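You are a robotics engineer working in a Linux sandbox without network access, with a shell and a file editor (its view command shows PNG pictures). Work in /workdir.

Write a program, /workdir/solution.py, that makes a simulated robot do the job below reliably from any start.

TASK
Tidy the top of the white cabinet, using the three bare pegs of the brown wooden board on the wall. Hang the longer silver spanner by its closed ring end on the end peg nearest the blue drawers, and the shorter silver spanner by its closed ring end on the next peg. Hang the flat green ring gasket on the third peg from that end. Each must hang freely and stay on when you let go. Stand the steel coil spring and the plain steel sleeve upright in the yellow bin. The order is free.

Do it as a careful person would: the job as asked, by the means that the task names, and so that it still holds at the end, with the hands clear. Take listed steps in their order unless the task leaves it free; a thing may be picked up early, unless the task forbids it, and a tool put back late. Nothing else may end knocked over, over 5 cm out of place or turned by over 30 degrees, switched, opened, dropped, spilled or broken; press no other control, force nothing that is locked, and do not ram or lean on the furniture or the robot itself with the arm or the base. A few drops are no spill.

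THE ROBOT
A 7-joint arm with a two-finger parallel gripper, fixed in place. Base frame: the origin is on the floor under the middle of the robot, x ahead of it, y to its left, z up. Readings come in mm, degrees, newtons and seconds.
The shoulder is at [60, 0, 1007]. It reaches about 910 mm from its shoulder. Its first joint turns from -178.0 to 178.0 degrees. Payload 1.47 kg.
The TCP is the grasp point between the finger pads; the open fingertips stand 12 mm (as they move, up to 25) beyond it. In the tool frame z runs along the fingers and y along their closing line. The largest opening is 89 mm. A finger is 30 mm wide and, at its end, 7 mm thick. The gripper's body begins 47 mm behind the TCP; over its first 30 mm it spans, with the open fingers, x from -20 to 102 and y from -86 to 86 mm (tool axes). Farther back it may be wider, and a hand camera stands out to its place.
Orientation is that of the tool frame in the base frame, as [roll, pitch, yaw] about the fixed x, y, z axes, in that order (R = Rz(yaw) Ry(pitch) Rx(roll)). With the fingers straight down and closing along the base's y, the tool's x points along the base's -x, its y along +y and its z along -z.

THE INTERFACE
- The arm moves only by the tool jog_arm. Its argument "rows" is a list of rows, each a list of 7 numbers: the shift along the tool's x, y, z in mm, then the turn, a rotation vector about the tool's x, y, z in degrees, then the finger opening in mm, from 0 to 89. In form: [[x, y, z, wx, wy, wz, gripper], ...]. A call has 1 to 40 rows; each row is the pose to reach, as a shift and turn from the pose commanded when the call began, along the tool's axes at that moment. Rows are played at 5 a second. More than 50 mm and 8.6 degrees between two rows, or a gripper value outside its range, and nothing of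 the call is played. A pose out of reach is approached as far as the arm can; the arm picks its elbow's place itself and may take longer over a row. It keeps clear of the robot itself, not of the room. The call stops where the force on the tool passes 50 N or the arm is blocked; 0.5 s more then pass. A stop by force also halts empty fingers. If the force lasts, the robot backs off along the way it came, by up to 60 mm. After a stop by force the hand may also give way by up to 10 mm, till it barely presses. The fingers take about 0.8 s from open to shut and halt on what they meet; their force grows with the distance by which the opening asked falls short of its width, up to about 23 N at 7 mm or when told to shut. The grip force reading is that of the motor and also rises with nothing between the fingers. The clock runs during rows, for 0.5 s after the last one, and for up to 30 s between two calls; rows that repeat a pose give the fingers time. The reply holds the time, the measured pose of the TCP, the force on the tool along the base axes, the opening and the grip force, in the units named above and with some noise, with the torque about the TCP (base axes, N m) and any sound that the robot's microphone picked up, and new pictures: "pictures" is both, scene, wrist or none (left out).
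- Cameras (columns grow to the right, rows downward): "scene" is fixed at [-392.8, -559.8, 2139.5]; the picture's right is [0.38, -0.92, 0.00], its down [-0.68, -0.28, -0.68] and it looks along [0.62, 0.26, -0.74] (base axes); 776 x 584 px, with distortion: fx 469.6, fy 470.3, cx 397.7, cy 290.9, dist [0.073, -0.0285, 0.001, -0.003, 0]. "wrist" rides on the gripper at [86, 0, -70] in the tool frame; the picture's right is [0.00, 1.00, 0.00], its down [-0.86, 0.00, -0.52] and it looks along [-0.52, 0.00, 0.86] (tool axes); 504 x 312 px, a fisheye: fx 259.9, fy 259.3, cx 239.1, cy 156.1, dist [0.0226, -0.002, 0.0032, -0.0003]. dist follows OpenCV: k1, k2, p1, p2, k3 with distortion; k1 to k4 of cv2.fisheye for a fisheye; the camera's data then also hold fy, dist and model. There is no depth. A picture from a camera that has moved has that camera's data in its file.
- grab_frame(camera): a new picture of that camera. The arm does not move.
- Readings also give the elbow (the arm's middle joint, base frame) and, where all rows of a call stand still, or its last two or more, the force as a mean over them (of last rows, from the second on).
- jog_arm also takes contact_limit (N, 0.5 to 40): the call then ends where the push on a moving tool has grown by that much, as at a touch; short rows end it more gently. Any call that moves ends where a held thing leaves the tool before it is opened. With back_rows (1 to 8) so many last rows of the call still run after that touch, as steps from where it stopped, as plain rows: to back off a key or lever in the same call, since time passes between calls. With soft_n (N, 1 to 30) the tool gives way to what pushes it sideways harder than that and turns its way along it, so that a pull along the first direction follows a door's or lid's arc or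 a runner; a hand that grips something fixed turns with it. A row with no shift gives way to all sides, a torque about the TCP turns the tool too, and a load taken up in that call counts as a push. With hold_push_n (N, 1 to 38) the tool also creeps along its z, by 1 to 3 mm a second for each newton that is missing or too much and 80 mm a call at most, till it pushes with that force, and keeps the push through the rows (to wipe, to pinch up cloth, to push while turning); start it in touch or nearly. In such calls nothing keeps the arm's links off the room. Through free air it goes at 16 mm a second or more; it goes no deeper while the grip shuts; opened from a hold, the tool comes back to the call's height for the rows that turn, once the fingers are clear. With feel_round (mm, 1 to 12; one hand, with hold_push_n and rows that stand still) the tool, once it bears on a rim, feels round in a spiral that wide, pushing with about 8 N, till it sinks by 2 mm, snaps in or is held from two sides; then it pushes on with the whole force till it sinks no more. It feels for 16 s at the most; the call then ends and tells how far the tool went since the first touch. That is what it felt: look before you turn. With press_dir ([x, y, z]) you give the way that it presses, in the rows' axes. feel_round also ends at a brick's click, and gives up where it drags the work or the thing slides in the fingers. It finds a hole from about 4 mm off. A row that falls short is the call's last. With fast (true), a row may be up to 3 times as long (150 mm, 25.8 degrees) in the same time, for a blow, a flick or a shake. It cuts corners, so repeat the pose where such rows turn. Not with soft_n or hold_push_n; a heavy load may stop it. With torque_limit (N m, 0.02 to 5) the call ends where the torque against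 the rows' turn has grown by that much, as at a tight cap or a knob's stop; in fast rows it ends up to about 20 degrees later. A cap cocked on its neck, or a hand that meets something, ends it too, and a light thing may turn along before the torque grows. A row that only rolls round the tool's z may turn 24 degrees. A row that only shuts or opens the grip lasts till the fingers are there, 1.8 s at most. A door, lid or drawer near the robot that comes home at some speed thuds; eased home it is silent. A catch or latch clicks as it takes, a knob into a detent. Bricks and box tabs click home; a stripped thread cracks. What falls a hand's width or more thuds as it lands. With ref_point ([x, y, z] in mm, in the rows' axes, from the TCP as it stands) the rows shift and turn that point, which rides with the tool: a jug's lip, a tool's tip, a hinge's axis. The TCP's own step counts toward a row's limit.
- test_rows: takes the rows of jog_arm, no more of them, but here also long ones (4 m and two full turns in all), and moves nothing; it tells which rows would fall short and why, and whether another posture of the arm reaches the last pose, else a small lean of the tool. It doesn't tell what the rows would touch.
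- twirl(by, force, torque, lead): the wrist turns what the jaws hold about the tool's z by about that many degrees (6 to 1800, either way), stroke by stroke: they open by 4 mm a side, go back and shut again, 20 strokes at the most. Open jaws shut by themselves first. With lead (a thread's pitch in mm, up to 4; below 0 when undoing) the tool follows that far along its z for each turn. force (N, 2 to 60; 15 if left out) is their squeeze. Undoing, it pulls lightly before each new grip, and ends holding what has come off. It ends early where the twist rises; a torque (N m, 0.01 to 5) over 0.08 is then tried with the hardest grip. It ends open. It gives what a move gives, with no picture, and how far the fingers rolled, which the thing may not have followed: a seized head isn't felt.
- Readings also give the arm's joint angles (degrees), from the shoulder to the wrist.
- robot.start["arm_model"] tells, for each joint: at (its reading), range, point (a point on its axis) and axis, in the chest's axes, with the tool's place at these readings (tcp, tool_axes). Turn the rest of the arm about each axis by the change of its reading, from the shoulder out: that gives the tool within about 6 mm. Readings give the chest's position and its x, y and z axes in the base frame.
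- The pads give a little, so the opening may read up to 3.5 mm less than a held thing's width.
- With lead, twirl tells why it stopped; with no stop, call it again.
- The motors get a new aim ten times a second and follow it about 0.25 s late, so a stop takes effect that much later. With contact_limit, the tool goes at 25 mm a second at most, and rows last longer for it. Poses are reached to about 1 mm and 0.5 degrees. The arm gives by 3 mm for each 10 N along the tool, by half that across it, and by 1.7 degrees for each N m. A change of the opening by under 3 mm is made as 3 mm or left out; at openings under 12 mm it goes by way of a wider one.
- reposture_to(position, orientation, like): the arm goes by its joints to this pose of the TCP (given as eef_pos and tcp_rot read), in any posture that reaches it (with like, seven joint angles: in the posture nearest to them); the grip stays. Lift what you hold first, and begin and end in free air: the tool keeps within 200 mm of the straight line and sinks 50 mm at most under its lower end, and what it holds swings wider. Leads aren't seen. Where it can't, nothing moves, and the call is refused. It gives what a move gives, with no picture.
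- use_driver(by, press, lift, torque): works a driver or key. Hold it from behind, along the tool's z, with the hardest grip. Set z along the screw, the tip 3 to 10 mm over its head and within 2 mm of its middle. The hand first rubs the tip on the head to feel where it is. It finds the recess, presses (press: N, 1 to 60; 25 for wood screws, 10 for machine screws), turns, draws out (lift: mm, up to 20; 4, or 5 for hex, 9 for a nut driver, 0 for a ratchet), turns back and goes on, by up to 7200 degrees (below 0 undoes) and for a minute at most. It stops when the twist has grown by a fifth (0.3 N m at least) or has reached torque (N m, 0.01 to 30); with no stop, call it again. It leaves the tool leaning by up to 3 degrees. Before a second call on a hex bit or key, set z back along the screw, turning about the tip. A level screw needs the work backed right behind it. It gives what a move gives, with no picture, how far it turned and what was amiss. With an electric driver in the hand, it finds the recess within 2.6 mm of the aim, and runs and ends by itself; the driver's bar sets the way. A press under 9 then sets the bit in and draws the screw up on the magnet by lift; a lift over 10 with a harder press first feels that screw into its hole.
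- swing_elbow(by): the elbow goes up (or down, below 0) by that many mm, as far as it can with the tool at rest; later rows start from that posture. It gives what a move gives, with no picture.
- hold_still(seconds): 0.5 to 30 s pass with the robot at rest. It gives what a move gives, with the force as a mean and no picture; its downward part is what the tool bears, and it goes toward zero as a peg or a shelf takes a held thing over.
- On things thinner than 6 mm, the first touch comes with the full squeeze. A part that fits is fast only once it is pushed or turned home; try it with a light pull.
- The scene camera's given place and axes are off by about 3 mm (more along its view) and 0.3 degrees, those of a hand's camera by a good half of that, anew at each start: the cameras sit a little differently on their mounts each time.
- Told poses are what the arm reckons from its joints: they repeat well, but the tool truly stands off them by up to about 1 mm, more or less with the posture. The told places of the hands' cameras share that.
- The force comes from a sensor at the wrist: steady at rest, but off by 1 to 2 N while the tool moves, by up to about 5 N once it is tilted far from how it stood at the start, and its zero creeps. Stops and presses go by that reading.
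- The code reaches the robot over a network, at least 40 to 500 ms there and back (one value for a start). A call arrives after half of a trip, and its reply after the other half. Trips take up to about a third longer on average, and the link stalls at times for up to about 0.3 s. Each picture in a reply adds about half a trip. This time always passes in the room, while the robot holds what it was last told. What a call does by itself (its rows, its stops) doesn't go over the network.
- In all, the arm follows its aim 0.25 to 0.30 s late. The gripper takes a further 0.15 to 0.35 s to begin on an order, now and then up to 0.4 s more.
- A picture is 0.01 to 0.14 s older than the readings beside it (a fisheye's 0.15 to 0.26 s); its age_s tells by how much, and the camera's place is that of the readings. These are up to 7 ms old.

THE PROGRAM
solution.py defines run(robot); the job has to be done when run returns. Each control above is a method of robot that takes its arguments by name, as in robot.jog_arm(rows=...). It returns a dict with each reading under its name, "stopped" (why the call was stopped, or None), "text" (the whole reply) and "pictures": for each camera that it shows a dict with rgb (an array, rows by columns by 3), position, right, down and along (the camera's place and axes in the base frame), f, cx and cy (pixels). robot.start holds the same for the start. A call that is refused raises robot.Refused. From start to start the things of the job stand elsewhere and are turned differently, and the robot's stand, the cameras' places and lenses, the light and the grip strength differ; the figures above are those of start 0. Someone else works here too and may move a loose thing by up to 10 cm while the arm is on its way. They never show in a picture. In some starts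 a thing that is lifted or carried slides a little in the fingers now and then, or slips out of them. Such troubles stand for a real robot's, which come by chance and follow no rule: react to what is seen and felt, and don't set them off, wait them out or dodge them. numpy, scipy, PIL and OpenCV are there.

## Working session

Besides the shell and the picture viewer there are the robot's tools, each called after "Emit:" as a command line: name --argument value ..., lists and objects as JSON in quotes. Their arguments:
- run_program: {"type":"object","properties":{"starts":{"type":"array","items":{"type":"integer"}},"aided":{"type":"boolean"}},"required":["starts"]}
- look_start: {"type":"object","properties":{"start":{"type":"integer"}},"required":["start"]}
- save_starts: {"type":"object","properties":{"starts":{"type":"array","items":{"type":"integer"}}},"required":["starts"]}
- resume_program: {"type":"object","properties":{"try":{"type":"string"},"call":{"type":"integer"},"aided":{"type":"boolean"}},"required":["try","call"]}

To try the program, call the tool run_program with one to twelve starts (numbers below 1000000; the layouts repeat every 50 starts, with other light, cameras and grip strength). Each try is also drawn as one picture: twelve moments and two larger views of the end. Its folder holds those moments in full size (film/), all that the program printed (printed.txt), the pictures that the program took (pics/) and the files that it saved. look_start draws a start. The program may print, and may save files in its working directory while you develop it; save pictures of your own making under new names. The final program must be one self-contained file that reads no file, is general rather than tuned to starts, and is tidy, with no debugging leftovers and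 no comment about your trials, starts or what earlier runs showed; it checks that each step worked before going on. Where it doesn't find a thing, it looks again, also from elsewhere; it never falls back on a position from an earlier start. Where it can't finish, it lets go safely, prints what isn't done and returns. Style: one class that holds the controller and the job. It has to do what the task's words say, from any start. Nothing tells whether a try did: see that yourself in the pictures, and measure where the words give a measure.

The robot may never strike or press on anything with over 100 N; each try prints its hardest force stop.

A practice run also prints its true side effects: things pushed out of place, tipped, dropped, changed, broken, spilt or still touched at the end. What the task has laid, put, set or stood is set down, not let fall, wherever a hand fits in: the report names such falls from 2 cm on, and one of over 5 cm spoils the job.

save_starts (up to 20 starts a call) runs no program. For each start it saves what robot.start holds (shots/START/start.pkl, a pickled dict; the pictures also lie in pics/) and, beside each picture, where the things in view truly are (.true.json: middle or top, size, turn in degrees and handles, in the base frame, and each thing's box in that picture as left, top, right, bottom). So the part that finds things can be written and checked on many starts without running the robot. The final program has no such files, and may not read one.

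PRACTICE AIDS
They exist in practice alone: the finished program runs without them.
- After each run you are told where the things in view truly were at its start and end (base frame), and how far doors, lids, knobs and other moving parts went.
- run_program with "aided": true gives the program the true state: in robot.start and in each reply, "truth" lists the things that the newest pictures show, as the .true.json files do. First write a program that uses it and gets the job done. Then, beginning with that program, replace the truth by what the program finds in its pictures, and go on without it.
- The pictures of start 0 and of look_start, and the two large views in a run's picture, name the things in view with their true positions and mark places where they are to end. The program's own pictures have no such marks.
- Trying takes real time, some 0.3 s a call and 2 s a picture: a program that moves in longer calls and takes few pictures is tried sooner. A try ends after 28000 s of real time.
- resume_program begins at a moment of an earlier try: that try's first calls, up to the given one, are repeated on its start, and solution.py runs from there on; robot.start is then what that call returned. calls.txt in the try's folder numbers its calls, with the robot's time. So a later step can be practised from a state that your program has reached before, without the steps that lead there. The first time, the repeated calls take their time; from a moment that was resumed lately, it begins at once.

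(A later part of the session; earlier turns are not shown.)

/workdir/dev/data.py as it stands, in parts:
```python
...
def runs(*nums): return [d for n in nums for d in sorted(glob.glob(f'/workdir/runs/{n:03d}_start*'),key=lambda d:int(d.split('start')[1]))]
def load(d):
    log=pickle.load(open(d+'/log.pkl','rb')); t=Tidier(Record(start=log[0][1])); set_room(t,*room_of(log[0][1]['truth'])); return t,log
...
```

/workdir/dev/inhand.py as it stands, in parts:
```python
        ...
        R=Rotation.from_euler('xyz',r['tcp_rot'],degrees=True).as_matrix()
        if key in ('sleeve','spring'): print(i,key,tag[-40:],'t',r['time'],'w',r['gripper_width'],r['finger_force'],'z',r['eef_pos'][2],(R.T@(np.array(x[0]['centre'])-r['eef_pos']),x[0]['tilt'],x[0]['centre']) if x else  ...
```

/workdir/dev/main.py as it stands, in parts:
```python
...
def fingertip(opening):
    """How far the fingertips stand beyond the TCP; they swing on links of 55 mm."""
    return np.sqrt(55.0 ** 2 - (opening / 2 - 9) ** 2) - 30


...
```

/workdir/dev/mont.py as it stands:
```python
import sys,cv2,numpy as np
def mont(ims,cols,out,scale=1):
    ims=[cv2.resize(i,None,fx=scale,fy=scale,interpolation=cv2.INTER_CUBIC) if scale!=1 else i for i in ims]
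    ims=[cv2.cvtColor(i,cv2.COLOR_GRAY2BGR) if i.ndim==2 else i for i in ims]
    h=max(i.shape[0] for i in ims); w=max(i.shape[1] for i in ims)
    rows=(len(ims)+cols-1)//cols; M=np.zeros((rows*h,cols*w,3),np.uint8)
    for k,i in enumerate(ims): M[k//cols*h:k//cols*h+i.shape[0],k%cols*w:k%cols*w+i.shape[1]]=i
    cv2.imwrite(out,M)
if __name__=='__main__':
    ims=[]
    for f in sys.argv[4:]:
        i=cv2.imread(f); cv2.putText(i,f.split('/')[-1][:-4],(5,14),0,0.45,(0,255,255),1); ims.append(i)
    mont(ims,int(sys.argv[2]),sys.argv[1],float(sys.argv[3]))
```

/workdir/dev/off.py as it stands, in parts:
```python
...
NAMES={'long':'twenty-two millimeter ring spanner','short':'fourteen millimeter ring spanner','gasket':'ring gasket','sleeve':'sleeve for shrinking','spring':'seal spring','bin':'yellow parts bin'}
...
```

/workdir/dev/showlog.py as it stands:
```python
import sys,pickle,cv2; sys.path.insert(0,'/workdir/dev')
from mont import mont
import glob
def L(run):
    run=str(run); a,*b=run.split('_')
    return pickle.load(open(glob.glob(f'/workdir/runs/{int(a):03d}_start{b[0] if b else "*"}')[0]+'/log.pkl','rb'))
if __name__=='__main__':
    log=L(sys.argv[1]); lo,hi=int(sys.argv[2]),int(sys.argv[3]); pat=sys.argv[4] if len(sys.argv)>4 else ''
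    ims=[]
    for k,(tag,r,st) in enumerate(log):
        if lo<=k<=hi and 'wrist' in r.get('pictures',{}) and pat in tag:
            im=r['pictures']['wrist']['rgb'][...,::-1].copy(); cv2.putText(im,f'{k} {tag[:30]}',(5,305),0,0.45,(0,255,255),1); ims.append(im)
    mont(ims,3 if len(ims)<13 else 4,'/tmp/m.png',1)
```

```bash
cd /workdir; cat > dev/slides.py <<'E'
import sys; sys.path.insert(0,'/workdir/dev')
from data import *
np.set_printoptions(precision=1,suppress=True,linewidth=200)
KEY={'longer spanner':'long','shorter spanner':'short','ring gasket':'gasket','sleeve':'sleeve','coil spring':'spring'}
for d in runs(*map(int,sys.argv[1:])):
    try: log=pickle.load(open(d+'/log.pkl','rb'))
    except Exception: continue
    prev=None; last=None; out=[]; picks=0
    for i,(tag,r,st) in enumerate(log):
        if not st: continue
        ld=st['load'] or prev; new=st['load'] and not prev; prev=st['load']
        if not ld: last=None; continue
        key=KEY[ld[0]]
        if new:
            picks+=1; t0=log[i-1][1]['time']; rr=log[i-1][1]; x=[x for x in rr.get('truth',[]) if x['name']==NAMES[key]]
            last=Rotation.from_euler('xyz',rr['tcp_rot'],degrees=True).as_matrix().T@(np.array(x[0]['centre'])-rr['eef_pos']) if x else None
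        x=[x for x in r.get('truth',[]) if x['name']==NAMES[key]]
        if not st['load'] and 'grip' in tag: continue
        R=Rotation.from_euler('xyz',r['tcp_rot'],degrees=True).as_matrix()
        if x:
            p=R.T@(np.array(x[0]['centre'])-r['eef_pos'])
            if last is not None and np.linalg.norm(p-last)>2.5: out.append(f"  {i} {key} {tag[-30:]} dt {r['time']-t0:.1f} z {r['eef_pos'][2]:.0f} w {r['gripper_width']} d {p-last} g {-R[2]*10} {'LOST' if not st['load'] else ''}")
            last=p
        elif not st['load']: out.append(f"  {i} {key} {tag[-30:]} dt {r['time']-t0:.1f} z {r['eef_pos'][2]:.0f} LOST unseen g {-R[2]*10}")
    print(d.split('/')[-1],'picks',picks); print(*out,sep='\n',end='\n' if out else '')
E
python dev/slides.py 13 14 15 16 17 2>&1 | cut -c1-150
```

```text
013_start0 picks 5
013_start4 picks 5
013_start8 picks 2
  45 long hang>travel><genexpr>>sweep dt 4.1 z 994 w 21.9 d [-0.1 -0.5  6.8] g [2.  1.  9.7] 
013_start19 picks 2
  29 long park>travel><genexpr>>sweep dt 4.2 z 1026 w 0.0 d [  1.1  16.7 102.3] g [-0.  0. 10.] LOST
  55 long hang>travel><genexpr>>sweep dt 4.3 z 1090 w 22.4 d [-0.  -1.5  4.4] g [-0.1  4.2  9.1] 
  58 long g>travel><genexpr>>sweep>sweep dt 8.0 z 1369 w 22.4 d [-1.5 -0.2  2.7] g [-9.4  0.   3.5] 
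014_start51 picks 0
014_start52 picks 0
014_start55 picks 0
014_start56 picks 0
014_start57 picks 0
014_start59 picks 0
014_start60 picks 0
014_start61 picks 0
014_start62 picks 0
014_start63 picks 0
014_start64 picks 0
014_start65 picks 0
015_start1 picks 6
015_start2 picks 6
016_start5 picks 4
  44 long hang>travel>sweep dt 9.9 z 1138 w 22.3 d [ 0.1 -0.1  9.6] g [0.3 6.7 7.4] 
  79 short hang>travel>sweep dt 11.5 z 1378 w 15.1 d [-2.8 -0.2  2.5] g [-9.1  0.   4.1] 
  218 spring d_in_bin>set_down>travel>sweep dt 8.8 z 1069 w 25.6 d [-145.4  -76.9   85.3] g [-5.   1.9  8.4] LOST
016_start6 picks 6
  155 spring take>back_out>jog dt 6.6 z 1037 w 43.6 d [-14.5   0.8  21.8] g [-6.5 -0.   7.6] 
  212 sleeve take>back_out>jog dt 7.0 z 1070 w 43.9 d [-2.2 -0.   1.7] g [-7.7  0.   6.4] 
016_start7 picks 6
016_start8 picks 6
  64 long hang>travel>sweep dt 6.9 z 1181 w 22.5 d [-0.7  0.2  6.1] g [-3.7  2.4  9. ] 
  95 short park>set_down>jog dt 10.6 z 930 w 0.0 d [-0.3  2.6  3.9] g [-0.1  0.1 10. ] LOST
  224 spring take>back_out>jog dt 2.9 z 1038 w 42.3 d [-20.7  -0.6  31. ] g [-6.4  0.   7.6] 
  228 spring tand_in_bin>set_down>go_in>jog dt 12.4 z 1009 w 42.3 d [-4.2 -0.3 -2.5] g [-6.4 -0.1  7.7] 
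  229 spring back_out>jog dt 14.5 z 1032 w 15.9 d [-95.    1.7  -5.6] g [-6.5 -0.   7.6] LOST
016_start9 picks 5
016_start10 picks 5
016_start11 picks 5
016_start12 picks 6
016_start13 picks 5
  42 long hang>travel>sweep dt 6.5 z 1076 w 22.0 d [0.3 0.3 3.6] g [ 0.9 -1.   9.9] 
  169 sleeve in>set_down>travel>sweep>sweep dt 8.1 z 1078 w 43.2 d [-1.5  0.   2.1] g [-2.2 -6.6  7.2] 
  195 spring take>back_out>jog dt 5.5 z 1051 w 42.4 d [-9.8 -0.3 19.5] g [-6.4 -0.   7.7] 
  197 spring d_in_bin>set_down>travel>sweep dt 9.2 z 1054 w 42.4 d [-3.  -0.1 -0.4] g [-6.4  0.   7.7] 
  209 spring ey>look_down>face>travel>sweep dt 29.3 z 1106 w 42.4 d [-3.5  0.2 -0.3] g [-8.9 -0.   4.6] 
  231 spring ey>look_down>face>travel>sweep dt 70.5 z 1128 w 11.6 d [-71.8 -34.2 179.5] g [-8.3  0.   5.6] LOST
016_start14 picks 5
  45 long hang>travel>sweep dt 6.4 z 1222 w 22.4 d [0.3 0.8 3. ] g [2.4 3.4 9.1] 
  46 long hang>travel>sweep>sweep dt 8.8 z 1304 w 22.0 d [-0.2  0.4  3.7] g [-2.4  7.2  6.5] 
  147 sleeve tand_in_bin>set_down>go_in>jog dt 19.6 z 994 w 44.0 d [-3.1  0.1  1.8] g [-7.6  0.   6.4] 
017_start5 picks 8
  44 long hang>travel>sweep dt 7.0 z 1093 w 22.3 d [-0.8  0.4  5.7] g [-7.4  1.1  6.6] 
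  111 gasket hang>travel>sweep dt 9.9 z 1216 w 0.0 d [-814.6  221.5  840.9] g [-7.3  1.5  6.6] LOST
  153 sleeve d_in_bin>set_down>travel>sweep dt 9.3 z 1087 w 27.1 d [-108.1  -40.    91.9] g [-4.8  3.5  8. ] LOST
  272 sleeve tand_in_bin>set_down>go_in>jog dt 13.8 z 984 w 42.4 d [-1.2 -0.2  2.9] g [-2.1 -0.   9.8] 
017_start6 picks 6
  59 long take>back_out>jog dt 4.1 z 1022 w 22.0 d [ 0.3 -0.5  5.7] g [ 0.1 -0.  10. ] 
  62 long hang>travel>sweep dt 7.7 z 1133 w 22.4 d [-0.1  0.1  4.1] g [-2.1  2.9  9.3] 
017_start8 picks 6
  67 long hang>travel>sweep>sweep dt 10.7 z 1370 w 22.5 d [-1.  -0.6  3.9] g [-9.4  0.   3.5] 
  94 short take>back_out>jog dt 2.9 z 1023 w 15.3 d [-0.4  0.4  2.7] g [-0.  0. 10.] 
  105 short hang>jog dt 21.2 z 1334 w 0.0 d [-4.3  4.9 19.1] g [-9.9 -0.   1.1] LOST
  147 gasket hang>travel>sweep>sweep dt 5.8 z 1138 w 5.7 d [-233.4 -246.2 1098.7] g [-3.4  0.   9.4] LOST
017_start13 picks 7
  41 long hang>travel>sweep dt 7.8 z 1228 w 22.4 d [-0.4  1.6  3.6] g [1.8 5.8 7.9] 
  74 short hang>travel>sweep>sweep dt 9.7 z 1358 w 0.0 d [-755.3  479.4  935.8] g [-6.5  3.6  6.7] LOST
  282 spring d_in_bin>set_down>travel>sweep dt 9.7 z 1059 w 21.2 d [-98.2  97.9  85.5] g [-5.7 -1.6  8.1] LOST
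  327 sleeve rk>set_down>travel>sweep>sweep dt 6.2 z 1105 w 22.8 d [-235.1 -140.7   90.6] g [-6.   4.2  6.8] LOST
  410 sleeve take>back_out>jog dt 5.5 z 1034 w 42.4 d [41.1  0.2 25.6] g [6.1 0.  7.9] 
  412 sleeve in>set_down>travel>sweep>sweep dt 11.4 z 1090 w 42.4 d [-21.4   1.    2.4] g [-5.4  4.8  6.9] 
  413 sleeve d_in_bin>set_down>travel>sweep dt 13.3 z 1061 w 42.4 d [-11.9   0.1  -5.4] g [-8.3  0.   5.6] 
  416 sleeve tand_in_bin>set_down>go_in>jog dt 19.6 z 982 w 42.4 d [-4.6 -0.4 -3.8] g [-8.3  0.   5.6] 
  419 sleeve stand_in_bin>set_down>jog dt 23.8 z 974 w 42.4 d [-2.6 -0.  -1.5] g [-8.3  0.   5.5] 
  437 spring rk>set_down>travel>sweep>sweep dt 5.6 z 1034 w 14.8 d [-10.   73.7  89.3] g [-5.4  0.9  8.4] LOST
```

```bash
cd /workdir; grep -E "locate.*(sleeve|spring)|slide|SAY|PLAN|TRUTH|REFUSED|left the|take>grip|set_down>jog" runs/017_start13/calls.log | awk '/peg did not bear/{f=1} f' | cut -c1-200 | head -130
```

```text
SAY Setback: the peg did not bear the ring gasket.
PLAN sleeve tilt 35  cost 7 merit 28 
184 take>grip jog 4 t 337.8 at [  54.4 -613.9 1070.7] q [ -6 -15   3 130   1  30  -1] F [0.6, 0.9, 0.8] w 60.0   real 1.7
   locate take>see_again sleeve 1 0.47 [ 215.2 -624.1  900. ] 0 tilt 0/0 err [0.6 1.3 0. ]
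   locate take>go_in>see_again sleeve 1 0.47 [ 216.2 -623.6  900. ] 0 tilt 0/0 err [1.6 1.9 0. ]
   locate take>go_in>see_again sleeve 1 0.44 [ 214.5 -624.5  900. ] 0 tilt 0/0 err [-0.1  0.9  0. ]
194 take>grip jog 4 t 355.2 at [ 208.1 -624.4  971.3] q [ -5  20   2 106  -2  20   1] F [0.2, 0.6, 0.6] w 44.0   real 3.3
195 take>back_out>jog jog 23 t 357.2 at [ 170.7 -621.4 1000.9] q [ -6  11   2 113  -1  21   1] F [0.3, 0.3, 0.7] w 9.2 stopped in row 7: the held thing left the tool; the commanded pose is now the mea
SAY Setback: the sleeve left the fingers.
   TRUTH moved sleeve [741.0, -40.0, 935.0] [729.0, -39.0, 935.0] tilt 0
   locate survey>search sleeve 7 0.44 [ 203.  -623.2  900. ] 0 tilt 0/0 err [0.3 1.1 0. ]
   locate survey>search spring 7 0.42 [ 235.2 -860.   900. ] 0 tilt 0/0 err [2.  1.4 0. ]
PLAN sleeve tilt 35  cost 7 merit 29 
223 take>grip jog 4 t 411.9 at [  52.1 -614.2 1070.5] q [ -3 -15   0 130   0  30   0] F [0.3, 0.9, 0.8] w 59.6   real 2.0
   locate take>see_again sleeve 1 0.46 [ 203.2 -622.9  900. ] 0 tilt 0/0 err [0.5 1.5 0. ]
   locate take>go_in>see_again sleeve 1 0.45 [ 204.5 -622.9  900. ] 0 tilt 0/0 err [1.8 1.5 0. ]
   locate take>go_in>see_again sleeve 1 0.45 [ 202.8 -623.4  900. ] 0 tilt 0/0 err [0.1 0.9 0. ]
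233 take>grip jog 4 t 429.3 at [ 195.6 -623.1  971. ] q [ -4  17   0 109   0  18   0] F [0.3, 0.6, 0.8] w 43.2   real 3.4
234 take>back_out>jog jog 21 t 432.5 at [  97.4 -616.6 1031.8] q [ -3  -5   0 126   0  23   0] F [0.2, 0.6, 1.0] w 31.2 stopped in row 14: the held thing left the tool; the commanded pose is now the m
SAY Setback: the sleeve left the fingers.
   TRUTH moved sleeve [729.0, -39.0, 935.0] [618.0, -82.0, 924.0] tilt 94
   locate survey>search sleeve 7 0.21 [ 240.5 -858.   900. ] 0 tilt 0/94 err [ 148.7 -190.8   11. ]
   locate survey>search sleeve 7 0.40 [ 110.8 -636.   926. ] -120 tilt 94/94 err [ 1.6  0.9 -0.3] 2
   locate survey>search sleeve 8 0.22 [ 120.  -999.5  904. ] 0 tilt 0/94 err [  28.2 -332.3   15. ]
   locate survey>search sleeve 8 0.41 [ 111.1 -636.7  926. ] -121 tilt 94/94 err [ 1.4  0.5 -0.3] 1
   locate survey>search sleeve 9 0.24 [  121.8 -1000.2   904. ] 0 tilt 0/94 err [  29.9 -333.    15. ]
   locate survey>search sleeve 9 0.39 [ 110.7 -637.3  926. ] -121 tilt 94/94 err [ 1.  -0.  -0.3] 1
   locate survey>search spring 9 0.43 [ 235.  -860.8  900. ] 0 tilt 0/0 err [1.6 0.8 0. ]
PLAN coil spring tilt 35  cost 7 merit 27 
268 take>grip jog 4 t 518.0 at [  60.  -856.2 1050.6] q [-20   2 -11 113  29  37 -49] F [0.3, 0.6, 0.7] w 60.0   real 4.6
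   locate take>see_again spring 1 0.44 [ 235.8 -860.4  900. ] 0 tilt 0/0 err [2.3 1.1 0. ]
   locate take>go_in>see_again spring 1 0.37 [ 235.2 -860.6  900. ] 0 tilt 0/0 err [1.7 0.9 0. ]
   locate take>go_in>see_again spring 1 0.29 [ 234.8 -860.4  900. ] 0 tilt 0/0 err [1.4 1.1 0. ]
278 take>grip jog 4 t 535.6 at [ 227.3 -859.4  951.1] q [-17  36  -9  82  33  33 -45] F [0.9, 0.8, 0.5] w 43.6   real 5.1
   slide true [-0.8 -0.5 -0.6] tilt 0
282 stand_in_bin>set_down>travel>sweep rep 0 t 545.3 at [   18.7 -1064.   1059.4] q [-30  22 -25  86  42  52 -77] F [0.5, 0.4, 0.6] w 21.2 the held thing left the tool; the commanded pose is now the m
SAY Setback: the coil spring left the fingers.
   locate survey>search sleeve 7 0.22 [   18.8 -1163.    900. ] 0 tilt 0/94 err [ -72.9 -495.8   11. ]
   locate survey>search sleeve 7 0.36 [ 110.8 -636.2  926. ] -120 tilt 94/94 err [ 1.4  0.9 -0.3] 2
   locate survey>search sleeve 8 0.22 [   18.8 -1163.    900. ] 0 tilt 0/94 err [ -72.9 -495.8   11. ]
   locate survey>search sleeve 8 0.38 [ 110.2 -636.2  926. ] -120 tilt 94/94 err [ 0.8  0.9 -0.3] 2
   locate survey>search sleeve 9 0.22 [ 113. -997.  904.] 0 tilt 0/94 err [  21.3 -329.8   15. ]
   locate survey>search sleeve 9 0.38 [ 110.2 -636.4  926. ] -120 tilt 94/94 err [ 0.8  0.7 -0.3] 2
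   locate survey>search spring 9 0.27 [   21.  -1175.8   900. ] 0 tilt 0/90 err [3.5 5.3 3. ]
   locate survey>search spring 9 0.36 [   19.  -1154.9   921.5] -89 tilt 90/90 err [ 1.9  1.1 -0.5] -0
PLAN sleeve tilt 65 LYING cost 0 merit 21 park
315 take>grip jog 4 t 647.2 at [  69.7 -685.5 1034.9] q [-20   8  -2 101  31  69  88] F [0.9, 0.4, 0.7] w 59.6   real 4.6
   locate take>see_again sleeve 1 0.45 [ 111.4 -637.6  926. ] -121 tilt 94/94 err [ 1.6 -0.2 -0.3] 1
   locate take>go_in>see_again sleeve 1 0.41 [ 110.  -636.6  926. ] -120 tilt 94/94 err [ 0.6  0.5 -0.3] 2
   locate take>go_in>see_again sleeve 1 0.37 [ 110.4 -637.6  926. ] -121 tilt 94/94 err [ 0.8 -0.4 -0.3] 1
325 take>grip jog 4 t 661.1 at [  81.2 -686.4  935.3] q [-19  15  -1 108  35  57  81] F [0.9, 0.2, 0.2] w 42.4   real 5.5
327 park>set_down>travel>sweep>sweep rep 0 t 667.3 at [  56.7 -836.8 1105.3] q [  3  -5 -21 116 -49  39 104] F [0.3, 0.5, 0.5] w 22.8 the held thing left the tool; the commanded pose is now the measur
SAY Setback: the sleeve left the fingers.
   TRUTH moved sleeve [618.0, -82.0, 924.0] [821.0, -119.0, 924.0] tilt 94
   locate survey>search sleeve 7 0.22 [ 279.2 -712.8  900. ] 0 tilt 0/94 err [-15.   -7.7  11. ]
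   locate survey>search sleeve 7 0.37 [ 326.1 -684.2  926. ] -147 tilt 94/94 err [ 2.5  2.  -0.3] -3
   locate survey>search sleeve 8 0.20 [   12.8 -1165.5   900. ] 0 tilt 0/94 err [-281.5 -460.4   11. ]
   locate survey>search sleeve 8 0.39 [ 325.  -683.7  926. ] -146 tilt 94/94 err [ 1.7  2.  -0.3] -2
   locate survey>search sleeve 8 0.20 [   12.8 -1165.5   900. ] 0 tilt 0/94 err [-281.5 -460.4   11. ]
   locate survey>search sleeve 8 0.39 [ 325.  -683.7  926. ] -146 tilt 94/94 err [ 1.7  2.  -0.3] -2
   locate survey>search spring 8 0.27 [   18.5 -1178.5   900. ] 0 tilt 0/90 err [1.8 2.7 3. ]
   locate survey>search spring 8 0.36 [   20.4 -1155.1   921.5] -92 tilt 90/90 err [ 2.8  1.1 -0.5] -3
PLAN sleeve tilt 56 LYING cost 1 merit 20 park
356 take>grip jog 4 t 759.4 at [ 144.5 -716.4 1034.2] q [-13  13  -9 100  42  52 103] F [1.1, 1.0, 0.5] w 60.0   real 7.5
   locate take>see_again sleeve 1 0.40 [ 325.8 -689.1  926. ] -150 tilt 94/94 err [ 1.4 -1.6 -0.3] -6
   locate take>go_in>see_again sleeve 1 0.44 [ 326.9 -691.4  926. ] -152 tilt 94/94 err [ 1.7 -2.5 -0.3] -8
   locate take>go_in>see_again sleeve 1 0.42 [ 326.  -690.5  926. ] -151 tilt 94/94 err [ 1.2 -2.1 -0.3] -7
366 take>grip jog 4 t 777.3 at [ 274.5 -718.2  933.1] q [-11  42  -7  73  44  44 109] F [-0.3, 1.4, 0.0] w 4.8   real 9.6
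367 take>grip jog 4 t 779.7 at [ 273.5 -717.4  933.6] q [-11  42  -7  74  45  44 109] F [-3.2, 2.6, -1.9] w 59.6   real 5.7
SAY Setback: the fingers shut to 5 mm at the sleeve.
   TRUTH moved sleeve [821.0, -119.0, 924.0] [863.0, -146.0, 921.0] tilt 90
   locate survey>search sleeve 7 0.22 [   12.  -1164.8   900. ] 0 tilt 0/90 err [-324.6 -433.    14. ]
   locate survey>search sleeve 7 0.40 [ 370.2 -730.4  926. ] 183 tilt 94/90 err [-1.3 -0.5  2.7] -1
   locate survey>search sleeve 8 0.22 [ 331.2 -731.8  900. ] 0 tilt 0/90 err [-5.3 -0.  14. ]
   locate survey>search sleeve 8 0.39 [ 371.  -729.6  926. ] 183 tilt 94/90 err [-0.5  0.3  2.7] -1
   locate survey>search sleeve 8 0.22 [ 331.2 -731.8  900. ] 0 tilt 0/90 err [-5.3 -0.  14. ]
   locate survey>search sleeve 8 0.39 [ 371.  -729.6  926. ] 183 tilt 94/90 err [-0.5  0.3  2.7] -1
   locate survey>search spring 8 0.28 [   17.2 -1179.5   900. ] 0 tilt 0/90 err [-0.3  1.5  3. ]
   locate survey>search spring 8 0.36 [   20.9 -1154.8   921.5] -91 tilt 90/90 err [ 2.7  1.2 -0.5] -2
PLAN sleeve tilt 56 LYING cost 1 merit 17 
399 take>grip jog 4 t 882.7 at [ 156.7 -732.1 1034.1] q [  9  10 -25 109  32  29 139] F [1.4, 0.8, 0.6] w 60.0   real 7.3
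   locate take>see_again sleeve 1 0.39 [ 368.7 -726.9  926. ] 186 tilt 94/90 err [-2.6  0.8  2.7] 3
   locate take>go_in>see_again sleeve 1 0.43 [ 367.9 -726.9  926. ] 187 tilt 94/90 err [-3.3  0.7  2.7] 3
   locate take>go_in>see_again sleeve 1 0.38 [ 368.2 -726.9  926. ] 186 tilt 94/90 err [-3.1  1.   2.7] 2
409 take>grip jog 4 t 900.2 at [ 309.3 -733.5  933.9] q [  0  47 -19  70  44  34 136] F [-3.0, 3.2, 1.6] w 42.8   real 5.4
   slide true [26.5 -1.1 -9.7] tilt 15
   slide true [ 20.7  -0.8 -11.3] tilt 5
419 stand_in_bin>set_down>jog jog 23 t 924.0 at [  131.1 -1066.    974.3] q [-54  42   9  73  60  45 -92] F [1.2, 0.7, -1.9] w 42.4 stopped in row 9: the force on the tool changed by as much as was as
   locate stand_in_bin>confirm>seen_done sleeve 1 0.40 [  160.9 -1062.2   904. ] 7 tilt 0/0 err [1.1 2.2 0. ]
PLAN coil spring tilt 90e LYING cost 10 merit 10 park
425 take>grip jog 4 t 935.8 at [  -16.1 -1179.1  1036.2] q [-64  42   4  57  35  63 -71] F [1.1, 0.9, 0.3] w 66.0   real 3.8
   locate take>see_again spring 1 0.37 [   18.  -1155.    921.5] -87 tilt 90/90 err [ 1.8  1.  -0.5] 2
   locate take>go_in>see_again spring 1 0.27 [   15.5 -1154.7   921.5] -85 tilt 90/90 err [ 0.1  1.4 -0.5] 4
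   locate take>go_in>see_again spring 1 0.27 [   18.4 -1154.9   921.5] -84 tilt 90/90 err [ 3.6  1.2 -0.5] 6
435 take>grip jog 4 t 950.1 at [    9.4 -1181.5   935.6] q [-64  54   7  52  35  62 -81] F [1.1, 1.0, 0.7] w 50.0   real 4.0
437 park>set_down>travel>sweep>sweep rep 0 t 955.7 at [  -20.9 -1155.7  1033.5] q [-60  37   2  64  29  62 -54] F [0.8, -0.5, 0.7] w 14.8 the held thing left the tool; the commanded pose is now the me
SAY Setback: the coil spring left the fingers.
   TRUTH moved spring [545.0, -596.0, 922.0] [544.0, -655.0, 922.0] tilt 90
   locate survey>search sleeve 7 0.50 [  160.8 -1063.5   904. ] 0 tilt 0/0 err [0.9 0.8 0. ]
   locate survey>search spring 7 0.25 [ 167.  -999.5  904. ] 0 tilt 0/90 err [150.6 240.5   7. ]
   locate survey>search spring 7 0.36 [   25.6 -1214.1   921.5] -107 tilt 90/90 err [ 2.   1.9 -0.5] -4
PLAN coil spring tilt 90e LYING cost 10 merit 19 park
464 take>grip jog 4 t 1015.1 at [  -20.1 -1233.4  1033.8] q [-65  42   5  63  45  46 -70] F [1.2, 1.0, 1.1] w 66.0   real 5.5
   locate take>see_again spring 1 0.27 [   25.9 -1213.8   921.5] -106 tilt 90/90 err [ 2.7  2.1 -0.5] -3
   locate take>go_in>see_again spring 1 0.31 [   38.2 -1200.8   921.5] -106 tilt 90/90 err [14.7 15.2 -0.5] -3
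SAY Setback: the coil spring is not seen where it was.
   locate survey>search sleeve 7 0.52 [  160.5 -1062.8   904. ] 0 tilt 0/0 err [0.5 1.3 0. ]
   locate survey>search spring 7 0.26 [ -101.5 -1116.8   900. ] 0 tilt 0/90 err [-118.2  123.1    3. ]
   locate survey>search spring 7 0.34 [   11.9 -1262.6   921.5] 75 tilt 90/90 err [ 1.7  1.4 -0.5] -2
   locate survey>search spring 8 0.28 [ -101.2 -1117.    900. ] 0 tilt 0/90 err [-117.9  122.8    3. ]
   locate survey>search spring 8 0.33 [   11.9 -1262.    921.5] 75 tilt 90/90 err [ 1.9  1.9 -0.5] -2
   locate survey>search spring 9 0.28 [ -101.5 -1116.8   900. ] 0 tilt 0/90 err [-118.2  123.1    3. ]
   locate survey>search spring 9 0.32 [   11.9 -1262.    921.5] 75 tilt 90/90 err [ 1.9  1.9 -0.5] -2
PLAN coil spring tilt 90e LYING cost 10 merit 19 park
505 take>grip jog 4 t 1114.4 at [  -19.7 -1233.4  1033.4] q [-66  43   6  61  44  47 -70] F [1.1, 0.8, 0.9] w 66.0   real 3.4
   locate take>see_again spring 1 0.25 [   11.9 -1262.4   921.5] 75 tilt 90/90 err [ 1.7  1.6 -0.5] -2
   locate take>go_in>see_again spring 1 0.31 [   24.4 -1250.6   921.5] 75 tilt 90/90 err [14.2 13.4 -0.5] -2
SAY Setback: the coil spring is not seen where it was.
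   locate survey>search sleeve 7 0.51 [  160.  -1063.5   904. ] 0 tilt 0/0 err [0.3 0.4 0. ]
   locate survey>search spring 7 0.24 [   15.2 -1228.8   900. ] 0 tilt 0/90 err [-1.1 10.9  3. ]
   locate survey>search spring 7 0.36 [   24.2 -1213.7   921.5] -105 tilt 90/90 err [ 1.3  1.7 -0.5] -2
PLAN coil spring tilt 90e LYING cost 10 merit 19 park
539 take>grip jog 4 t 1184.4 at [  -20.2 -1233.8  1033.9] q [-66  44   6  61  43  47 -70] F [0.4, 1.0, 0.8] w 66.0   real 3.1
   locate take>see_again spring 1 0.27 [   31.5 -1198.4   921.5] -107 tilt 90/90 err [ 7.9 17.3 -0.5] -4
SAY Setback: the coil spring is not seen where it was.
   locate survey>search sleeve 7 0.52 [  161.2 -1063.    904. ] 0 tilt 0/0 err [ 0.9  1.4 -0. ]
   locate survey>search spring 7 0.24 [   15.5 -1227.    900. ] 0 tilt 0/90 err [-1.5 13.1  3. ]
   locate survey>search spring 7 0.36 [   25.9 -1213.2   921.5] -105 tilt 90/90 err [ 2.3  2.8 -0.5] -2
PLAN coil spring tilt 90e LYING cost 10 merit 19 park
568 take>grip jog 4 t 1250.5 at [  -18.7 -1233.1  1033.3] q [-66  43   7  62  43  47 -70] F [0.4, 0.9, 0.7] w 66.0   real 4.9
```

```bash
cd /workdir; grep -n "peg did not bear" -B22 runs/017_start13/calls.log | cut -c1-200; grep "see_load" runs/017_start8/calls.log
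```

```text
155-148 take>go_in>see_again>look ['wrist']
156-   locate take>go_in>see_again gasket 1 0.56 [ -20.9 -935.9  900. ] 0 err [1.2 1.  0. ]
157-149 take>jog jog 1 t 273.5 at [ -20.5 -895.2  931.5] q [-36  16   1 103   0  61 -35] F [0.4, 0.3, 0.2] w 44.0   real 1.3
158-150 take>jog jog 6 t 275.5 at [ -21.2 -894.5  923.2] q [-36  16   1 104   0  60 -35] F [0.1, 0.0, 0.8] w 44.0 stopped in row 6: the force on the tool changed by as much as was asked; the commanded
159-151 take>grip jog 8 t 278.8 at [ -20.2 -894.   924.7] q [-36  16   1 104   0  60 -35] F [1.3, 0.5, 6.3] w 26.0   real 5.6
160-152 take>back_out>jog jog 11 t 281.8 at [ -21.6 -895.9 1020.6] q [-35  13   1  92   0  75 -35] F [0.1, -0.1, 0.1] w 26.0   real 5.5
161-154 take>look ['wrist']
162-   fit take>see_load 0.57 [ 2.1  0.9  1.9 -0.2]
163-155 hang>travel>sweep rep 0 t 285.3 at [  -9.5 -858.2 1019.8] q [-21   6 -10 103   1  65 -41] F [0.6, 0.2, 0.0] w 26.0   real 5.0
164-156 hang>travel>sweep>sweep rep 0 t 287.7 at [ -41.2 -623.6 1192.9] q [  1 -25  -4 112  -5  71 -42] F [0.3, 0.9, 0.4] w 26.0   real 5.0
165-157 hang>travel>sweep>sweep>sweep rep 0 t 289.9 at [-113.9 -540.1 1253.2] q [ 13 -40  -1 116  -8  73 -42] F [0.7, 0.5, 0.4] w 26.0   real 3.1
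166-158 hang>travel>sweep>sweep>sweep rep 0 t 292.0 at [-203.9 -493.9 1292.9] q [ 24 -56   3 121 -11  76 -42] F [0.8, 1.1, 0.5] w 26.0   real 2.8
167-159 hang>travel>sweep rep 0 t 294.8 at [-301.9 -125.  1424.4] q [ 58 -25   2 100  42  45 -43] F [1.2, 0.4, -0.3] w 25.2   real 4.8
168-161 hang>aim_at_peg>look ['wrist']
169-   fit hang>aim_at_peg>see_load 0.52 [2.2 1.2 1.1 0.4]
170-162 hang>settle>jog jog 1 t 297.4 at [-301.8 -125.1 1424.4] q [ 58 -25   2 100  42  46 -42] F [1.0, 0.1, -0.3] w 25.2   real 2.1
171-164 hang>aim_at_peg>look ['wrist']
172-   fit hang>aim_at_peg>see_load 0.53 [2.1 1.8 1.1 0.1]
173-   fit hang>aim_at_peg>see_tip 0.38 [-260.   -85.1 1416.3]
174-165 hang>settle>jog jog 1 t 300.0 at [-303.1 -114.2 1415.3] q [ 58 -24   3 101  42  44 -43] F [0.9, 0.1, -0.5] w 25.2   real 2.5
175-166 hang>jog jog 17 t 304.2 at [-302.   -62.8 1385.9] q [ 74 -20  -2 110  77  18 -78] F [1.6, -0.1, -0.3] w 25.2   real 8.4
176-167 hang>shift>jog jog 9 t 306.8 at [-303.2  -62.5 1368.8] q [ 76 -21  -2 112  82  17 -84] F [0.8, 0.4, 1.4] w 25.2   real 5.9
177:SAY Setback: the peg did not bear the ring gasket.
   fit take>see_load 0.47 [-0.8  0.2  1.6  0.4]
   fit hang>aim_at_peg>see_load 0.48 [-2.1 -0.1  1.9  3.8]
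   fit hang>aim_at_peg>see_load 0.51 [-2.2 -0.2  1.6  3.2]
   fit take>see_load 0.61 [ 1.5 -0.2  1.9  3.1]
   fit hang>aim_at_peg>see_load 0.54 [ 0.8 -0.2  1.5  2.8]
   fit hang>aim_at_peg>see_load 0.53 [ 0.4 -0.1  0.4  3.1]
   fit take>see_load 0.50 [-3.   1.   1.9  0. ]
```

```bash
cd /workdir; cat > dev/carries.py <<'E'
import sys; sys.path.insert(0,'/workdir/dev')
from data import *
np.set_printoptions(precision=1,suppress=True,linewidth=200)
KEY={'longer spanner':'long','shorter spanner':'short','ring gasket':'gasket','sleeve':'sleeve','coil spring':'spring'}
H={'sleeve':70,'spring':50}
for d in runs(*map(int,sys.argv[1:])):
    if int(d.split('start')[1]) not in (5,6,8,13,14,19): continue
    try: log=pickle.load(open(d+'/log.pkl','rb'))
    except Exception: continue
    print(d.split('/')[-1]); cur=None
    def fin():
        print(f"  {cur['i']} {cur['key']:6} {cur['hold']} force {cur['force']} dur {cur['t']-cur['t0']:.0f} path {cur['path']:.0f} {cur['ev']}")
    for i,(tag,r,st) in enumerate(log):
        if i and tag.endswith('take>grip') and r['gripper_width']<58 and r['finger_force']>12 and st['load'] is None and log[i+1][0].startswith('take>back_out'):
            ld=log[i+1][2]['load']; key=KEY[ld[0]] if ld else '?'
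            R=Rotation.from_euler('xyz',r['tcp_rot'],degrees=True).as_matrix()
            x=min(r['truth'],key=lambda x:np.linalg.norm(np.subtract(x['centre'],r['eef_pos'])) if x['name'] in NAMES.values() and 'bin' not in x['name'] else 1e9)
            key=[k for k in NAMES if NAMES[k]==x['name']][0]
            p=R.T@(np.array(x['centre'])-r['eef_pos']); tilt=np.degrees(np.arccos(-R[2,2])); hold=f'tilt {tilt:.0f}'
            if key in H and x['tilt']<10:
                g=-R[2]; top=p-g*H[key]/2; tip=fingertip(44); ov=min((tip-top[2])/g[2],(-15-top[0])/g[0] if g[0]<-.01 else 99); hold+=f' overlap {ov:.0f}'
            cur=dict(i=i,key=key,hold=hold,force=r['finger_force'],t0=r['time'],t=r['time'],path=0,at=r['eef_pos'],ev='',p=p)
            continue
        if not cur: continue
        if 'grip' in tag: fin(); cur=None; continue
        before=cur['path'],cur['t']-cur['t0']
        cur['path']+=np.linalg.norm(np.subtract(r['eef_pos'],cur['at'])); cur['at']=r['eef_pos']; cur['t']=r['time']
        x=[x for x in r.get('truth',[]) if x['name']==NAMES[cur['key']]]
        R=Rotation.from_euler('xyz',r['tcp_rot'],degrees=True).as_matrix()
        when=f"@{before[0]:.0f}-{cur['path']:.0f}mm {before[1]:.0f}-{r['time']-cur['t0']:.0f}s z{r['eef_pos'][2]:.0f}"
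        if 'left the tool' in (r['stopped'] or ''): cur['ev']+=' LOST'+when; fin(); cur=None; continue
        if x:
            p=R.T@(np.array(x[0]['centre'])-r['eef_pos'])
            if np.linalg.norm(p-cur['p'])>2.2 and not (tag.endswith('hang>shift>jog') or tag.endswith('set_down>jog')): cur['ev']+=f" slide{np.linalg.norm(p-cur['p']):.0f}"+when
            cur['p']=p
E
python dev/carries.py 13 16 17 2>&1 | cut -c1-190
```

```text
013_start8
  27 long   tilt 0 force 19.6 dur 10 path 231 
013_start19
  27 long   tilt 0 force 27.9 dur 4 path 141  LOST@102-141mm 2-4s z1026
016_start5
  39 long   tilt 0 force 27.8 dur 27 path 1290  slide10@344-869mm 7-10s z1138
  73 short  tilt 0 force 28.1 dur 25 path 960  slide4@758-854mm 10-12s z1378
  106 gasket tilt 0 force 28.1 dur 1 path 38  LOST@0-38mm 0-1s z963
  140 gasket tilt 0 force 28.2 dur 27 path 1261 
  173 sleeve tilt 35 overlap 23 force 27.9 dur 4 path 131  LOST@0-131mm 0-4s z1030
  215 spring tilt 35 overlap 35 force 28.1 dur 9 path 440  LOST@335-440mm 7-9s z1069
  257 spring tilt 22 overlap 35 force 27.7 dur 3 path 100  LOST@0-100mm 0-3s z1040
016_start6
  37 long   tilt 0 force 23.2 dur 12 path 219 
  58 long   tilt 0 force 22.8 dur 23 path 843 
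  90 short  tilt 0 force 20.8 dur 24 path 913 
  121 gasket tilt 0 force 22.8 dur 29 path 1594 
  154 spring tilt 40 overlap 38 force 22.7 dur 22 path 1169  slide26@0-238mm 0-7s z1037
  211 sleeve tilt 50 overlap 26 force 23.4 dur 25 path 1483  slide3@0-238mm 0-7s z1070
016_start8
  39 long   tilt 0 force 19.5 dur 12 path 231 
  60 long   tilt 0 force 20.0 dur 22 path 859  slide6@108-331mm 5-7s z1181
  91 short  tilt 0 force 18.4 dur 11 path 248  LOST@235-248mm 9-11s z930
  128 short  tilt 0 force 20.4 dur 22 path 955 
  159 gasket tilt 0 force 19.7 dur 3 path 95  LOST@0-95mm 0-3s z1020
  191 gasket tilt 0 force 20.3 dur 24 path 1447 
  223 spring tilt 40 overlap 38 force 19.3 dur 14 path 364  slide37@0-100mm 0-3s z1038 slide5@169-295mm 5-12s z1009 LOST@295-364mm 12-14s z1032
  267 sleeve tilt 56 overlap 17 force 19.7 dur 3 path 94  LOST@0-94mm 0-3s z1026
  306 sleeve tilt 56 overlap 36 force 20.1 dur 4 path 128  LOST@0-128mm 0-4s z1025
016_start13
  38 long   tilt 0 force 27.4 dur 27 path 911  slide4@97-424mm 4-6s z1076
  72 short  tilt 0 force 28.0 dur 24 path 942 
  103 gasket tilt 0 force 27.9 dur 2 path 37  LOST@0-37mm 0-2s z962
  135 gasket tilt 1 force 27.5 dur 25 path 1296 
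  167 sleeve tilt 35 overlap 24 force 27.5 dur 25 path 1487  slide3@185-526mm 5-8s z1078
  194 spring tilt 40 overlap 26 force 27.8 dur 70 path 2939  slide22@0-196mm 0-6s z1051 slide3@360-474mm 7-9s z1054 slide4@1211-1268mm 27-29s z1106 LOST@2857-2939mm 68-70s z1128
016_start14
  41 long   tilt 0 force 28.0 dur 26 path 795  slide3@97-432mm 4-6s z1222 slide4@432-565mm 6-9s z1304
  75 short  tilt 0 force 28.5 dur 22 path 914 
  107 gasket tilt 0 force 27.4 dur 28 path 1342 
  142 sleeve tilt 50 overlap 27 force 28.0 dur 26 path 597  slide4@349-554mm 9-20s z994
  167 spring tilt 40 overlap 20 force 27.5 dur 2 path 55  LOST@0-55mm 0-2s z994
  199 spring tilt 35 overlap 19 force 27.4 dur 22 path 514 
017_start5
  40 long   tilt 0 force 27.9 dur 27 path 904  slide6@96-342mm 4-7s z1093
  74 short  tilt 0 force 28.1 dur 23 path 911 
  105 gasket tilt 0 force 27.1 dur 10 path 725  LOST@675-725mm 9-10s z1216
  149 sleeve tilt 35 overlap 22 force 27.5 dur 9 path 440  LOST@197-440mm 7-9s z1087
  192 spring tilt 35 overlap 36 force 27.6 dur 21 path 663 
  219 sleeve tilt 4 force 27.4 dur 22 path 326 
  243 sleeve tilt 29 force 28.0 dur 16 path 651 
  264 sleeve tilt 12 overlap 33 force 27.5 dur 18 path 478  slide3@380-461mm 9-14s z984
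017_start6
  37 long   tilt 0 force 23.1 dur 12 path 219 
  58 long   tilt 0 force 23.2 dur 25 path 840  slide6@0-108mm 0-4s z1022 slide4@108-357mm 5-8s z1133
  91 short  tilt 0 force 20.7 dur 24 path 914 
  122 gasket tilt 0 force 22.4 dur 26 path 1058 
  155 spring tilt 40 overlap 37 force 22.9 dur 24 path 648 
  183 sleeve tilt 45 overlap 25 force 22.5 dur 24 path 645 
017_start8
  39 long   tilt 0 force 19.5 dur 12 path 232 
  60 long   tilt 0 force 19.3 dur 23 path 852  slide4@514-744mm 9-11s z1370
  93 short  tilt 0 force 19.7 dur 21 path 900  slide3@0-98mm 0-3s z1023 LOST@818-900mm 16-21s z1334
  143 gasket tilt 0 force 19.4 dur 6 path 363  LOST@96-363mm 4-6s z1138
  182 spring tilt 40 overlap 37 force 19.5 dur 22 path 376 
  209 sleeve tilt 50 overlap 27 force 20.2 dur 26 path 678 
017_start13
  37 long   tilt 0 force 27.7 dur 25 path 852  slide4@98-531mm 4-8s z1228
  69 short  tilt 0 force 27.9 dur 10 path 705  LOST@534-705mm 8-10s z1358
  111 gasket tilt 0 force 27.7 dur 3 path 95  LOST@0-95mm 0-3s z1020
  151 gasket tilt 0 force 28.0 dur 46 path 1336 
  194 sleeve tilt 35 overlap 23 force 27.4 dur 2 path 48  LOST@0-48mm 0-2s z1001
  233 sleeve tilt 35 overlap 23 force 27.1 dur 3 path 116  LOST@0-116mm 0-3s z1032
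  278 spring tilt 35 overlap 23 force 27.8 dur 10 path 407  LOST@195-407mm 7-10s z1059
  325 sleeve tilt 29 force 27.6 dur 6 path 267  LOST@100-267mm 3-6s z1105
  409 sleeve tilt 38 force 27.0 dur 24 path 683  slide48@0-182mm 0-6s z1034 slide22@349-530mm 9-11s z1090 slide13@530-586mm 11-13s z1061 slide6@586-669mm 14-20s z982
  435 spring tilt 40 force 27.7 dur 6 path 128  LOST@104-128mm 3-6s z1034
```

```bash
cd /workdir; python dev/showlog.py 17_13 356 370; cp /tmp/m.png /tmp/m1.png; python dev/showlog.py 17_13 464 545 see_again; python - <<'E'
import pickle,numpy as np
log=pickle.load(open('/workdir/runs/017_start13/log.pkl','rb'))
for k in list(range(340,372)):
    print(k,log[k][0][-30:],log[k][1]['time'],log[k][1]['eef_pos'],log[k][1]['tcp_rot'],[(x['centre'],x['yaw'],x['tilt']) for x in log[k][1].get('truth',[]) if 'sleeve' in x['name'] or 'bush' in x['name']])
E
```

```text
340 survey>look_down>look 684.5 [473.9, -447.9, 1104.9] [-180.0, -65.8, -31.7] [([821.0, -119.0, 924.0], 126.0, 94)]
341 ey>look_down>face>travel>sweep 688.3 [403.3, -329.8, 1159.1] [179.9, -44.8, -30.5] [([821.0, -119.0, 924.0], 126.0, 94)]
342 survey>look_down>look 689.5 [403.3, -329.7, 1159.1] [179.8, -44.8, -30.5] [([821.0, -119.0, 924.0], 126.0, 94)]
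343 survey>look_down>look 689.5 [403.3, -329.7, 1159.1] [179.8, -44.8, -30.5] [([821.0, -119.0, 924.0], 126.0, 94)]
344 ch>look_down>face>travel>sweep 699.1 [513.3, -481.5, 1034.8] [179.9, -49.7, -20.1] [([821.0, -119.0, 924.0], 126.0, 94)]
345 survey>search>look_down>look 700.4 [513.1, -481.3, 1035.3] [179.8, -49.8, -20.1] [([821.0, -119.0, 924.0], 126.0, 94)]
346 survey>search>look_down>look 700.4 [513.1, -481.3, 1035.3] [179.8, -49.8, -20.1] [([821.0, -119.0, 924.0], 126.0, 94)]
347 ch>look_down>face>travel>sweep 705.0 [526.9, -525.6, 1073.0] [179.9, -50.0, 5.4] [([821.0, -119.0, 924.0], 126.0, 94)]
348 survey>search>look_down>look 706.2 [526.4, -525.5, 1073.2] [179.9, -50.0, 5.3] [([821.0, -119.0, 924.0], 126.0, 94)]
349 survey>search>look_down>look 706.2 [526.4, -525.5, 1073.2] [179.9, -50.0, 5.3] [([821.0, -119.0, 924.0], 126.0, 94)]
350 ch>look_down>face>travel>sweep 719.1 [511.5, -570.2, 1035.7] [171.0, -49.4, -1.5] [([821.0, -119.0, 924.0], 126.0, 94)]
351 ch>look_down>face>travel>sweep 721.8 [715.4, -116.8, 1018.3] [179.2, -59.9, 0.6] [([821.0, -119.0, 924.0], 126.0, 94)]
352 survey>search>look_down>look 723.0 [715.5, -117.1, 1018.2] [-180.0, -60.3, 0.1] [([821.0, -119.0, 924.0], 126.0, 94)]
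353 survey>search>look_down>look 723.0 [715.5, -117.1, 1018.2] [-180.0, -60.3, 0.1] [([821.0, -119.0, 924.0], 126.0, 94)]
354 take>travel>sweep>sweep 754.2 [718.9, -108.0, 1010.1] [-128.9, 1.6, -70.2] [([821.0, -119.0, 924.0], 126.0, 94)]
355 take>travel>sweep>sweep 757.2 [671.4, -130.5, 1034.4] [179.9, 37.7, -146.2] [([821.0, -119.0, 924.0], 126.0, 94)]
356 take>grip 759.4 [671.3, -130.8, 1034.2] [-180.0, 37.7, -146.1] [([821.0, -119.0, 924.0], 126.0, 94)]
357 take>see_again>look 760.5 [671.3, -130.8, 1034.1] [-180.0, 37.7, -146.1] [([821.0, -119.0, 924.0], 126.0, 94)]
358 take>see_again>look 760.5 [671.3, -130.8, 1034.1] [-180.0, 37.7, -146.1] [([821.0, -119.0, 924.0], 126.0, 94)]
359 take>go_in>jog 764.3 [701.4, -133.2, 987.5] [179.9, 37.7, -149.6] [([821.0, -119.0, 924.0], 126.0, 94)]
360 take>go_in>see_again>look 765.5 [701.4, -133.2, 987.4] [179.9, 37.7, -149.6] [([821.0, -119.0, 924.0], 126.0, 94)]
361 take>go_in>see_again>look 765.5 [701.4, -133.2, 987.4] [179.9, 37.7, -149.6] [([821.0, -119.0, 924.0], 126.0, 94)]
362 take>go_in>jog 769.6 [754.6, -132.0, 944.0] [179.9, 37.7, -149.6] [([821.0, -119.0, 924.0], 126.0, 94)]
363 take>go_in>see_again>look 770.8 [754.4, -132.2, 943.9] [179.9, 37.7, -149.6] [([821.0, -119.0, 924.0], 126.0, 94)]
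364 take>go_in>see_again>look 770.8 [754.4, -132.2, 943.9] [179.9, 37.7, -149.6] [([821.0, -119.0, 924.0], 126.0, 94)]
365 take>jog 773.9 [800.8, -132.5, 933.9] [-179.6, 37.7, -151.0] [([842.0, -113.0, 923.0], 153.0, 94)]
366 take>grip 777.3 [801.3, -132.2, 933.1] [-179.8, 37.3, -151.1] [([857.0, -125.0, 926.0], 119.0, 90)]
367 take>grip 779.7 [800.3, -131.4, 933.6] [180.0, 37.6, -151.5] [([863.0, -147.0, 922.0], -85.0, 90)]
368 back_out>jog 785.5 [671.4, -131.3, 1033.4] [-179.7, 37.7, -145.8] [([863.0, -146.0, 921.0], -86.0, 90)]
369 survey>grip 787.7 [672.1, -132.1, 1033.5] [-179.7, 37.7, -145.8] [([863.0, -146.0, 921.0], -86.0, 90)]
370 ey>look_down>face>travel>sweep 790.0 [606.2, -156.2, 1058.9] [-140.8, 15.3, -81.1] [([863.0, -146.0, 921.0], -86.0, 90)]
371 ey>look_down>face>travel>sweep 792.7 [458.3, -150.2, 1171.1] [180.0, -36.0, 12.9] [([863.0, -146.0, 921.0], -86.0, 90)]
```

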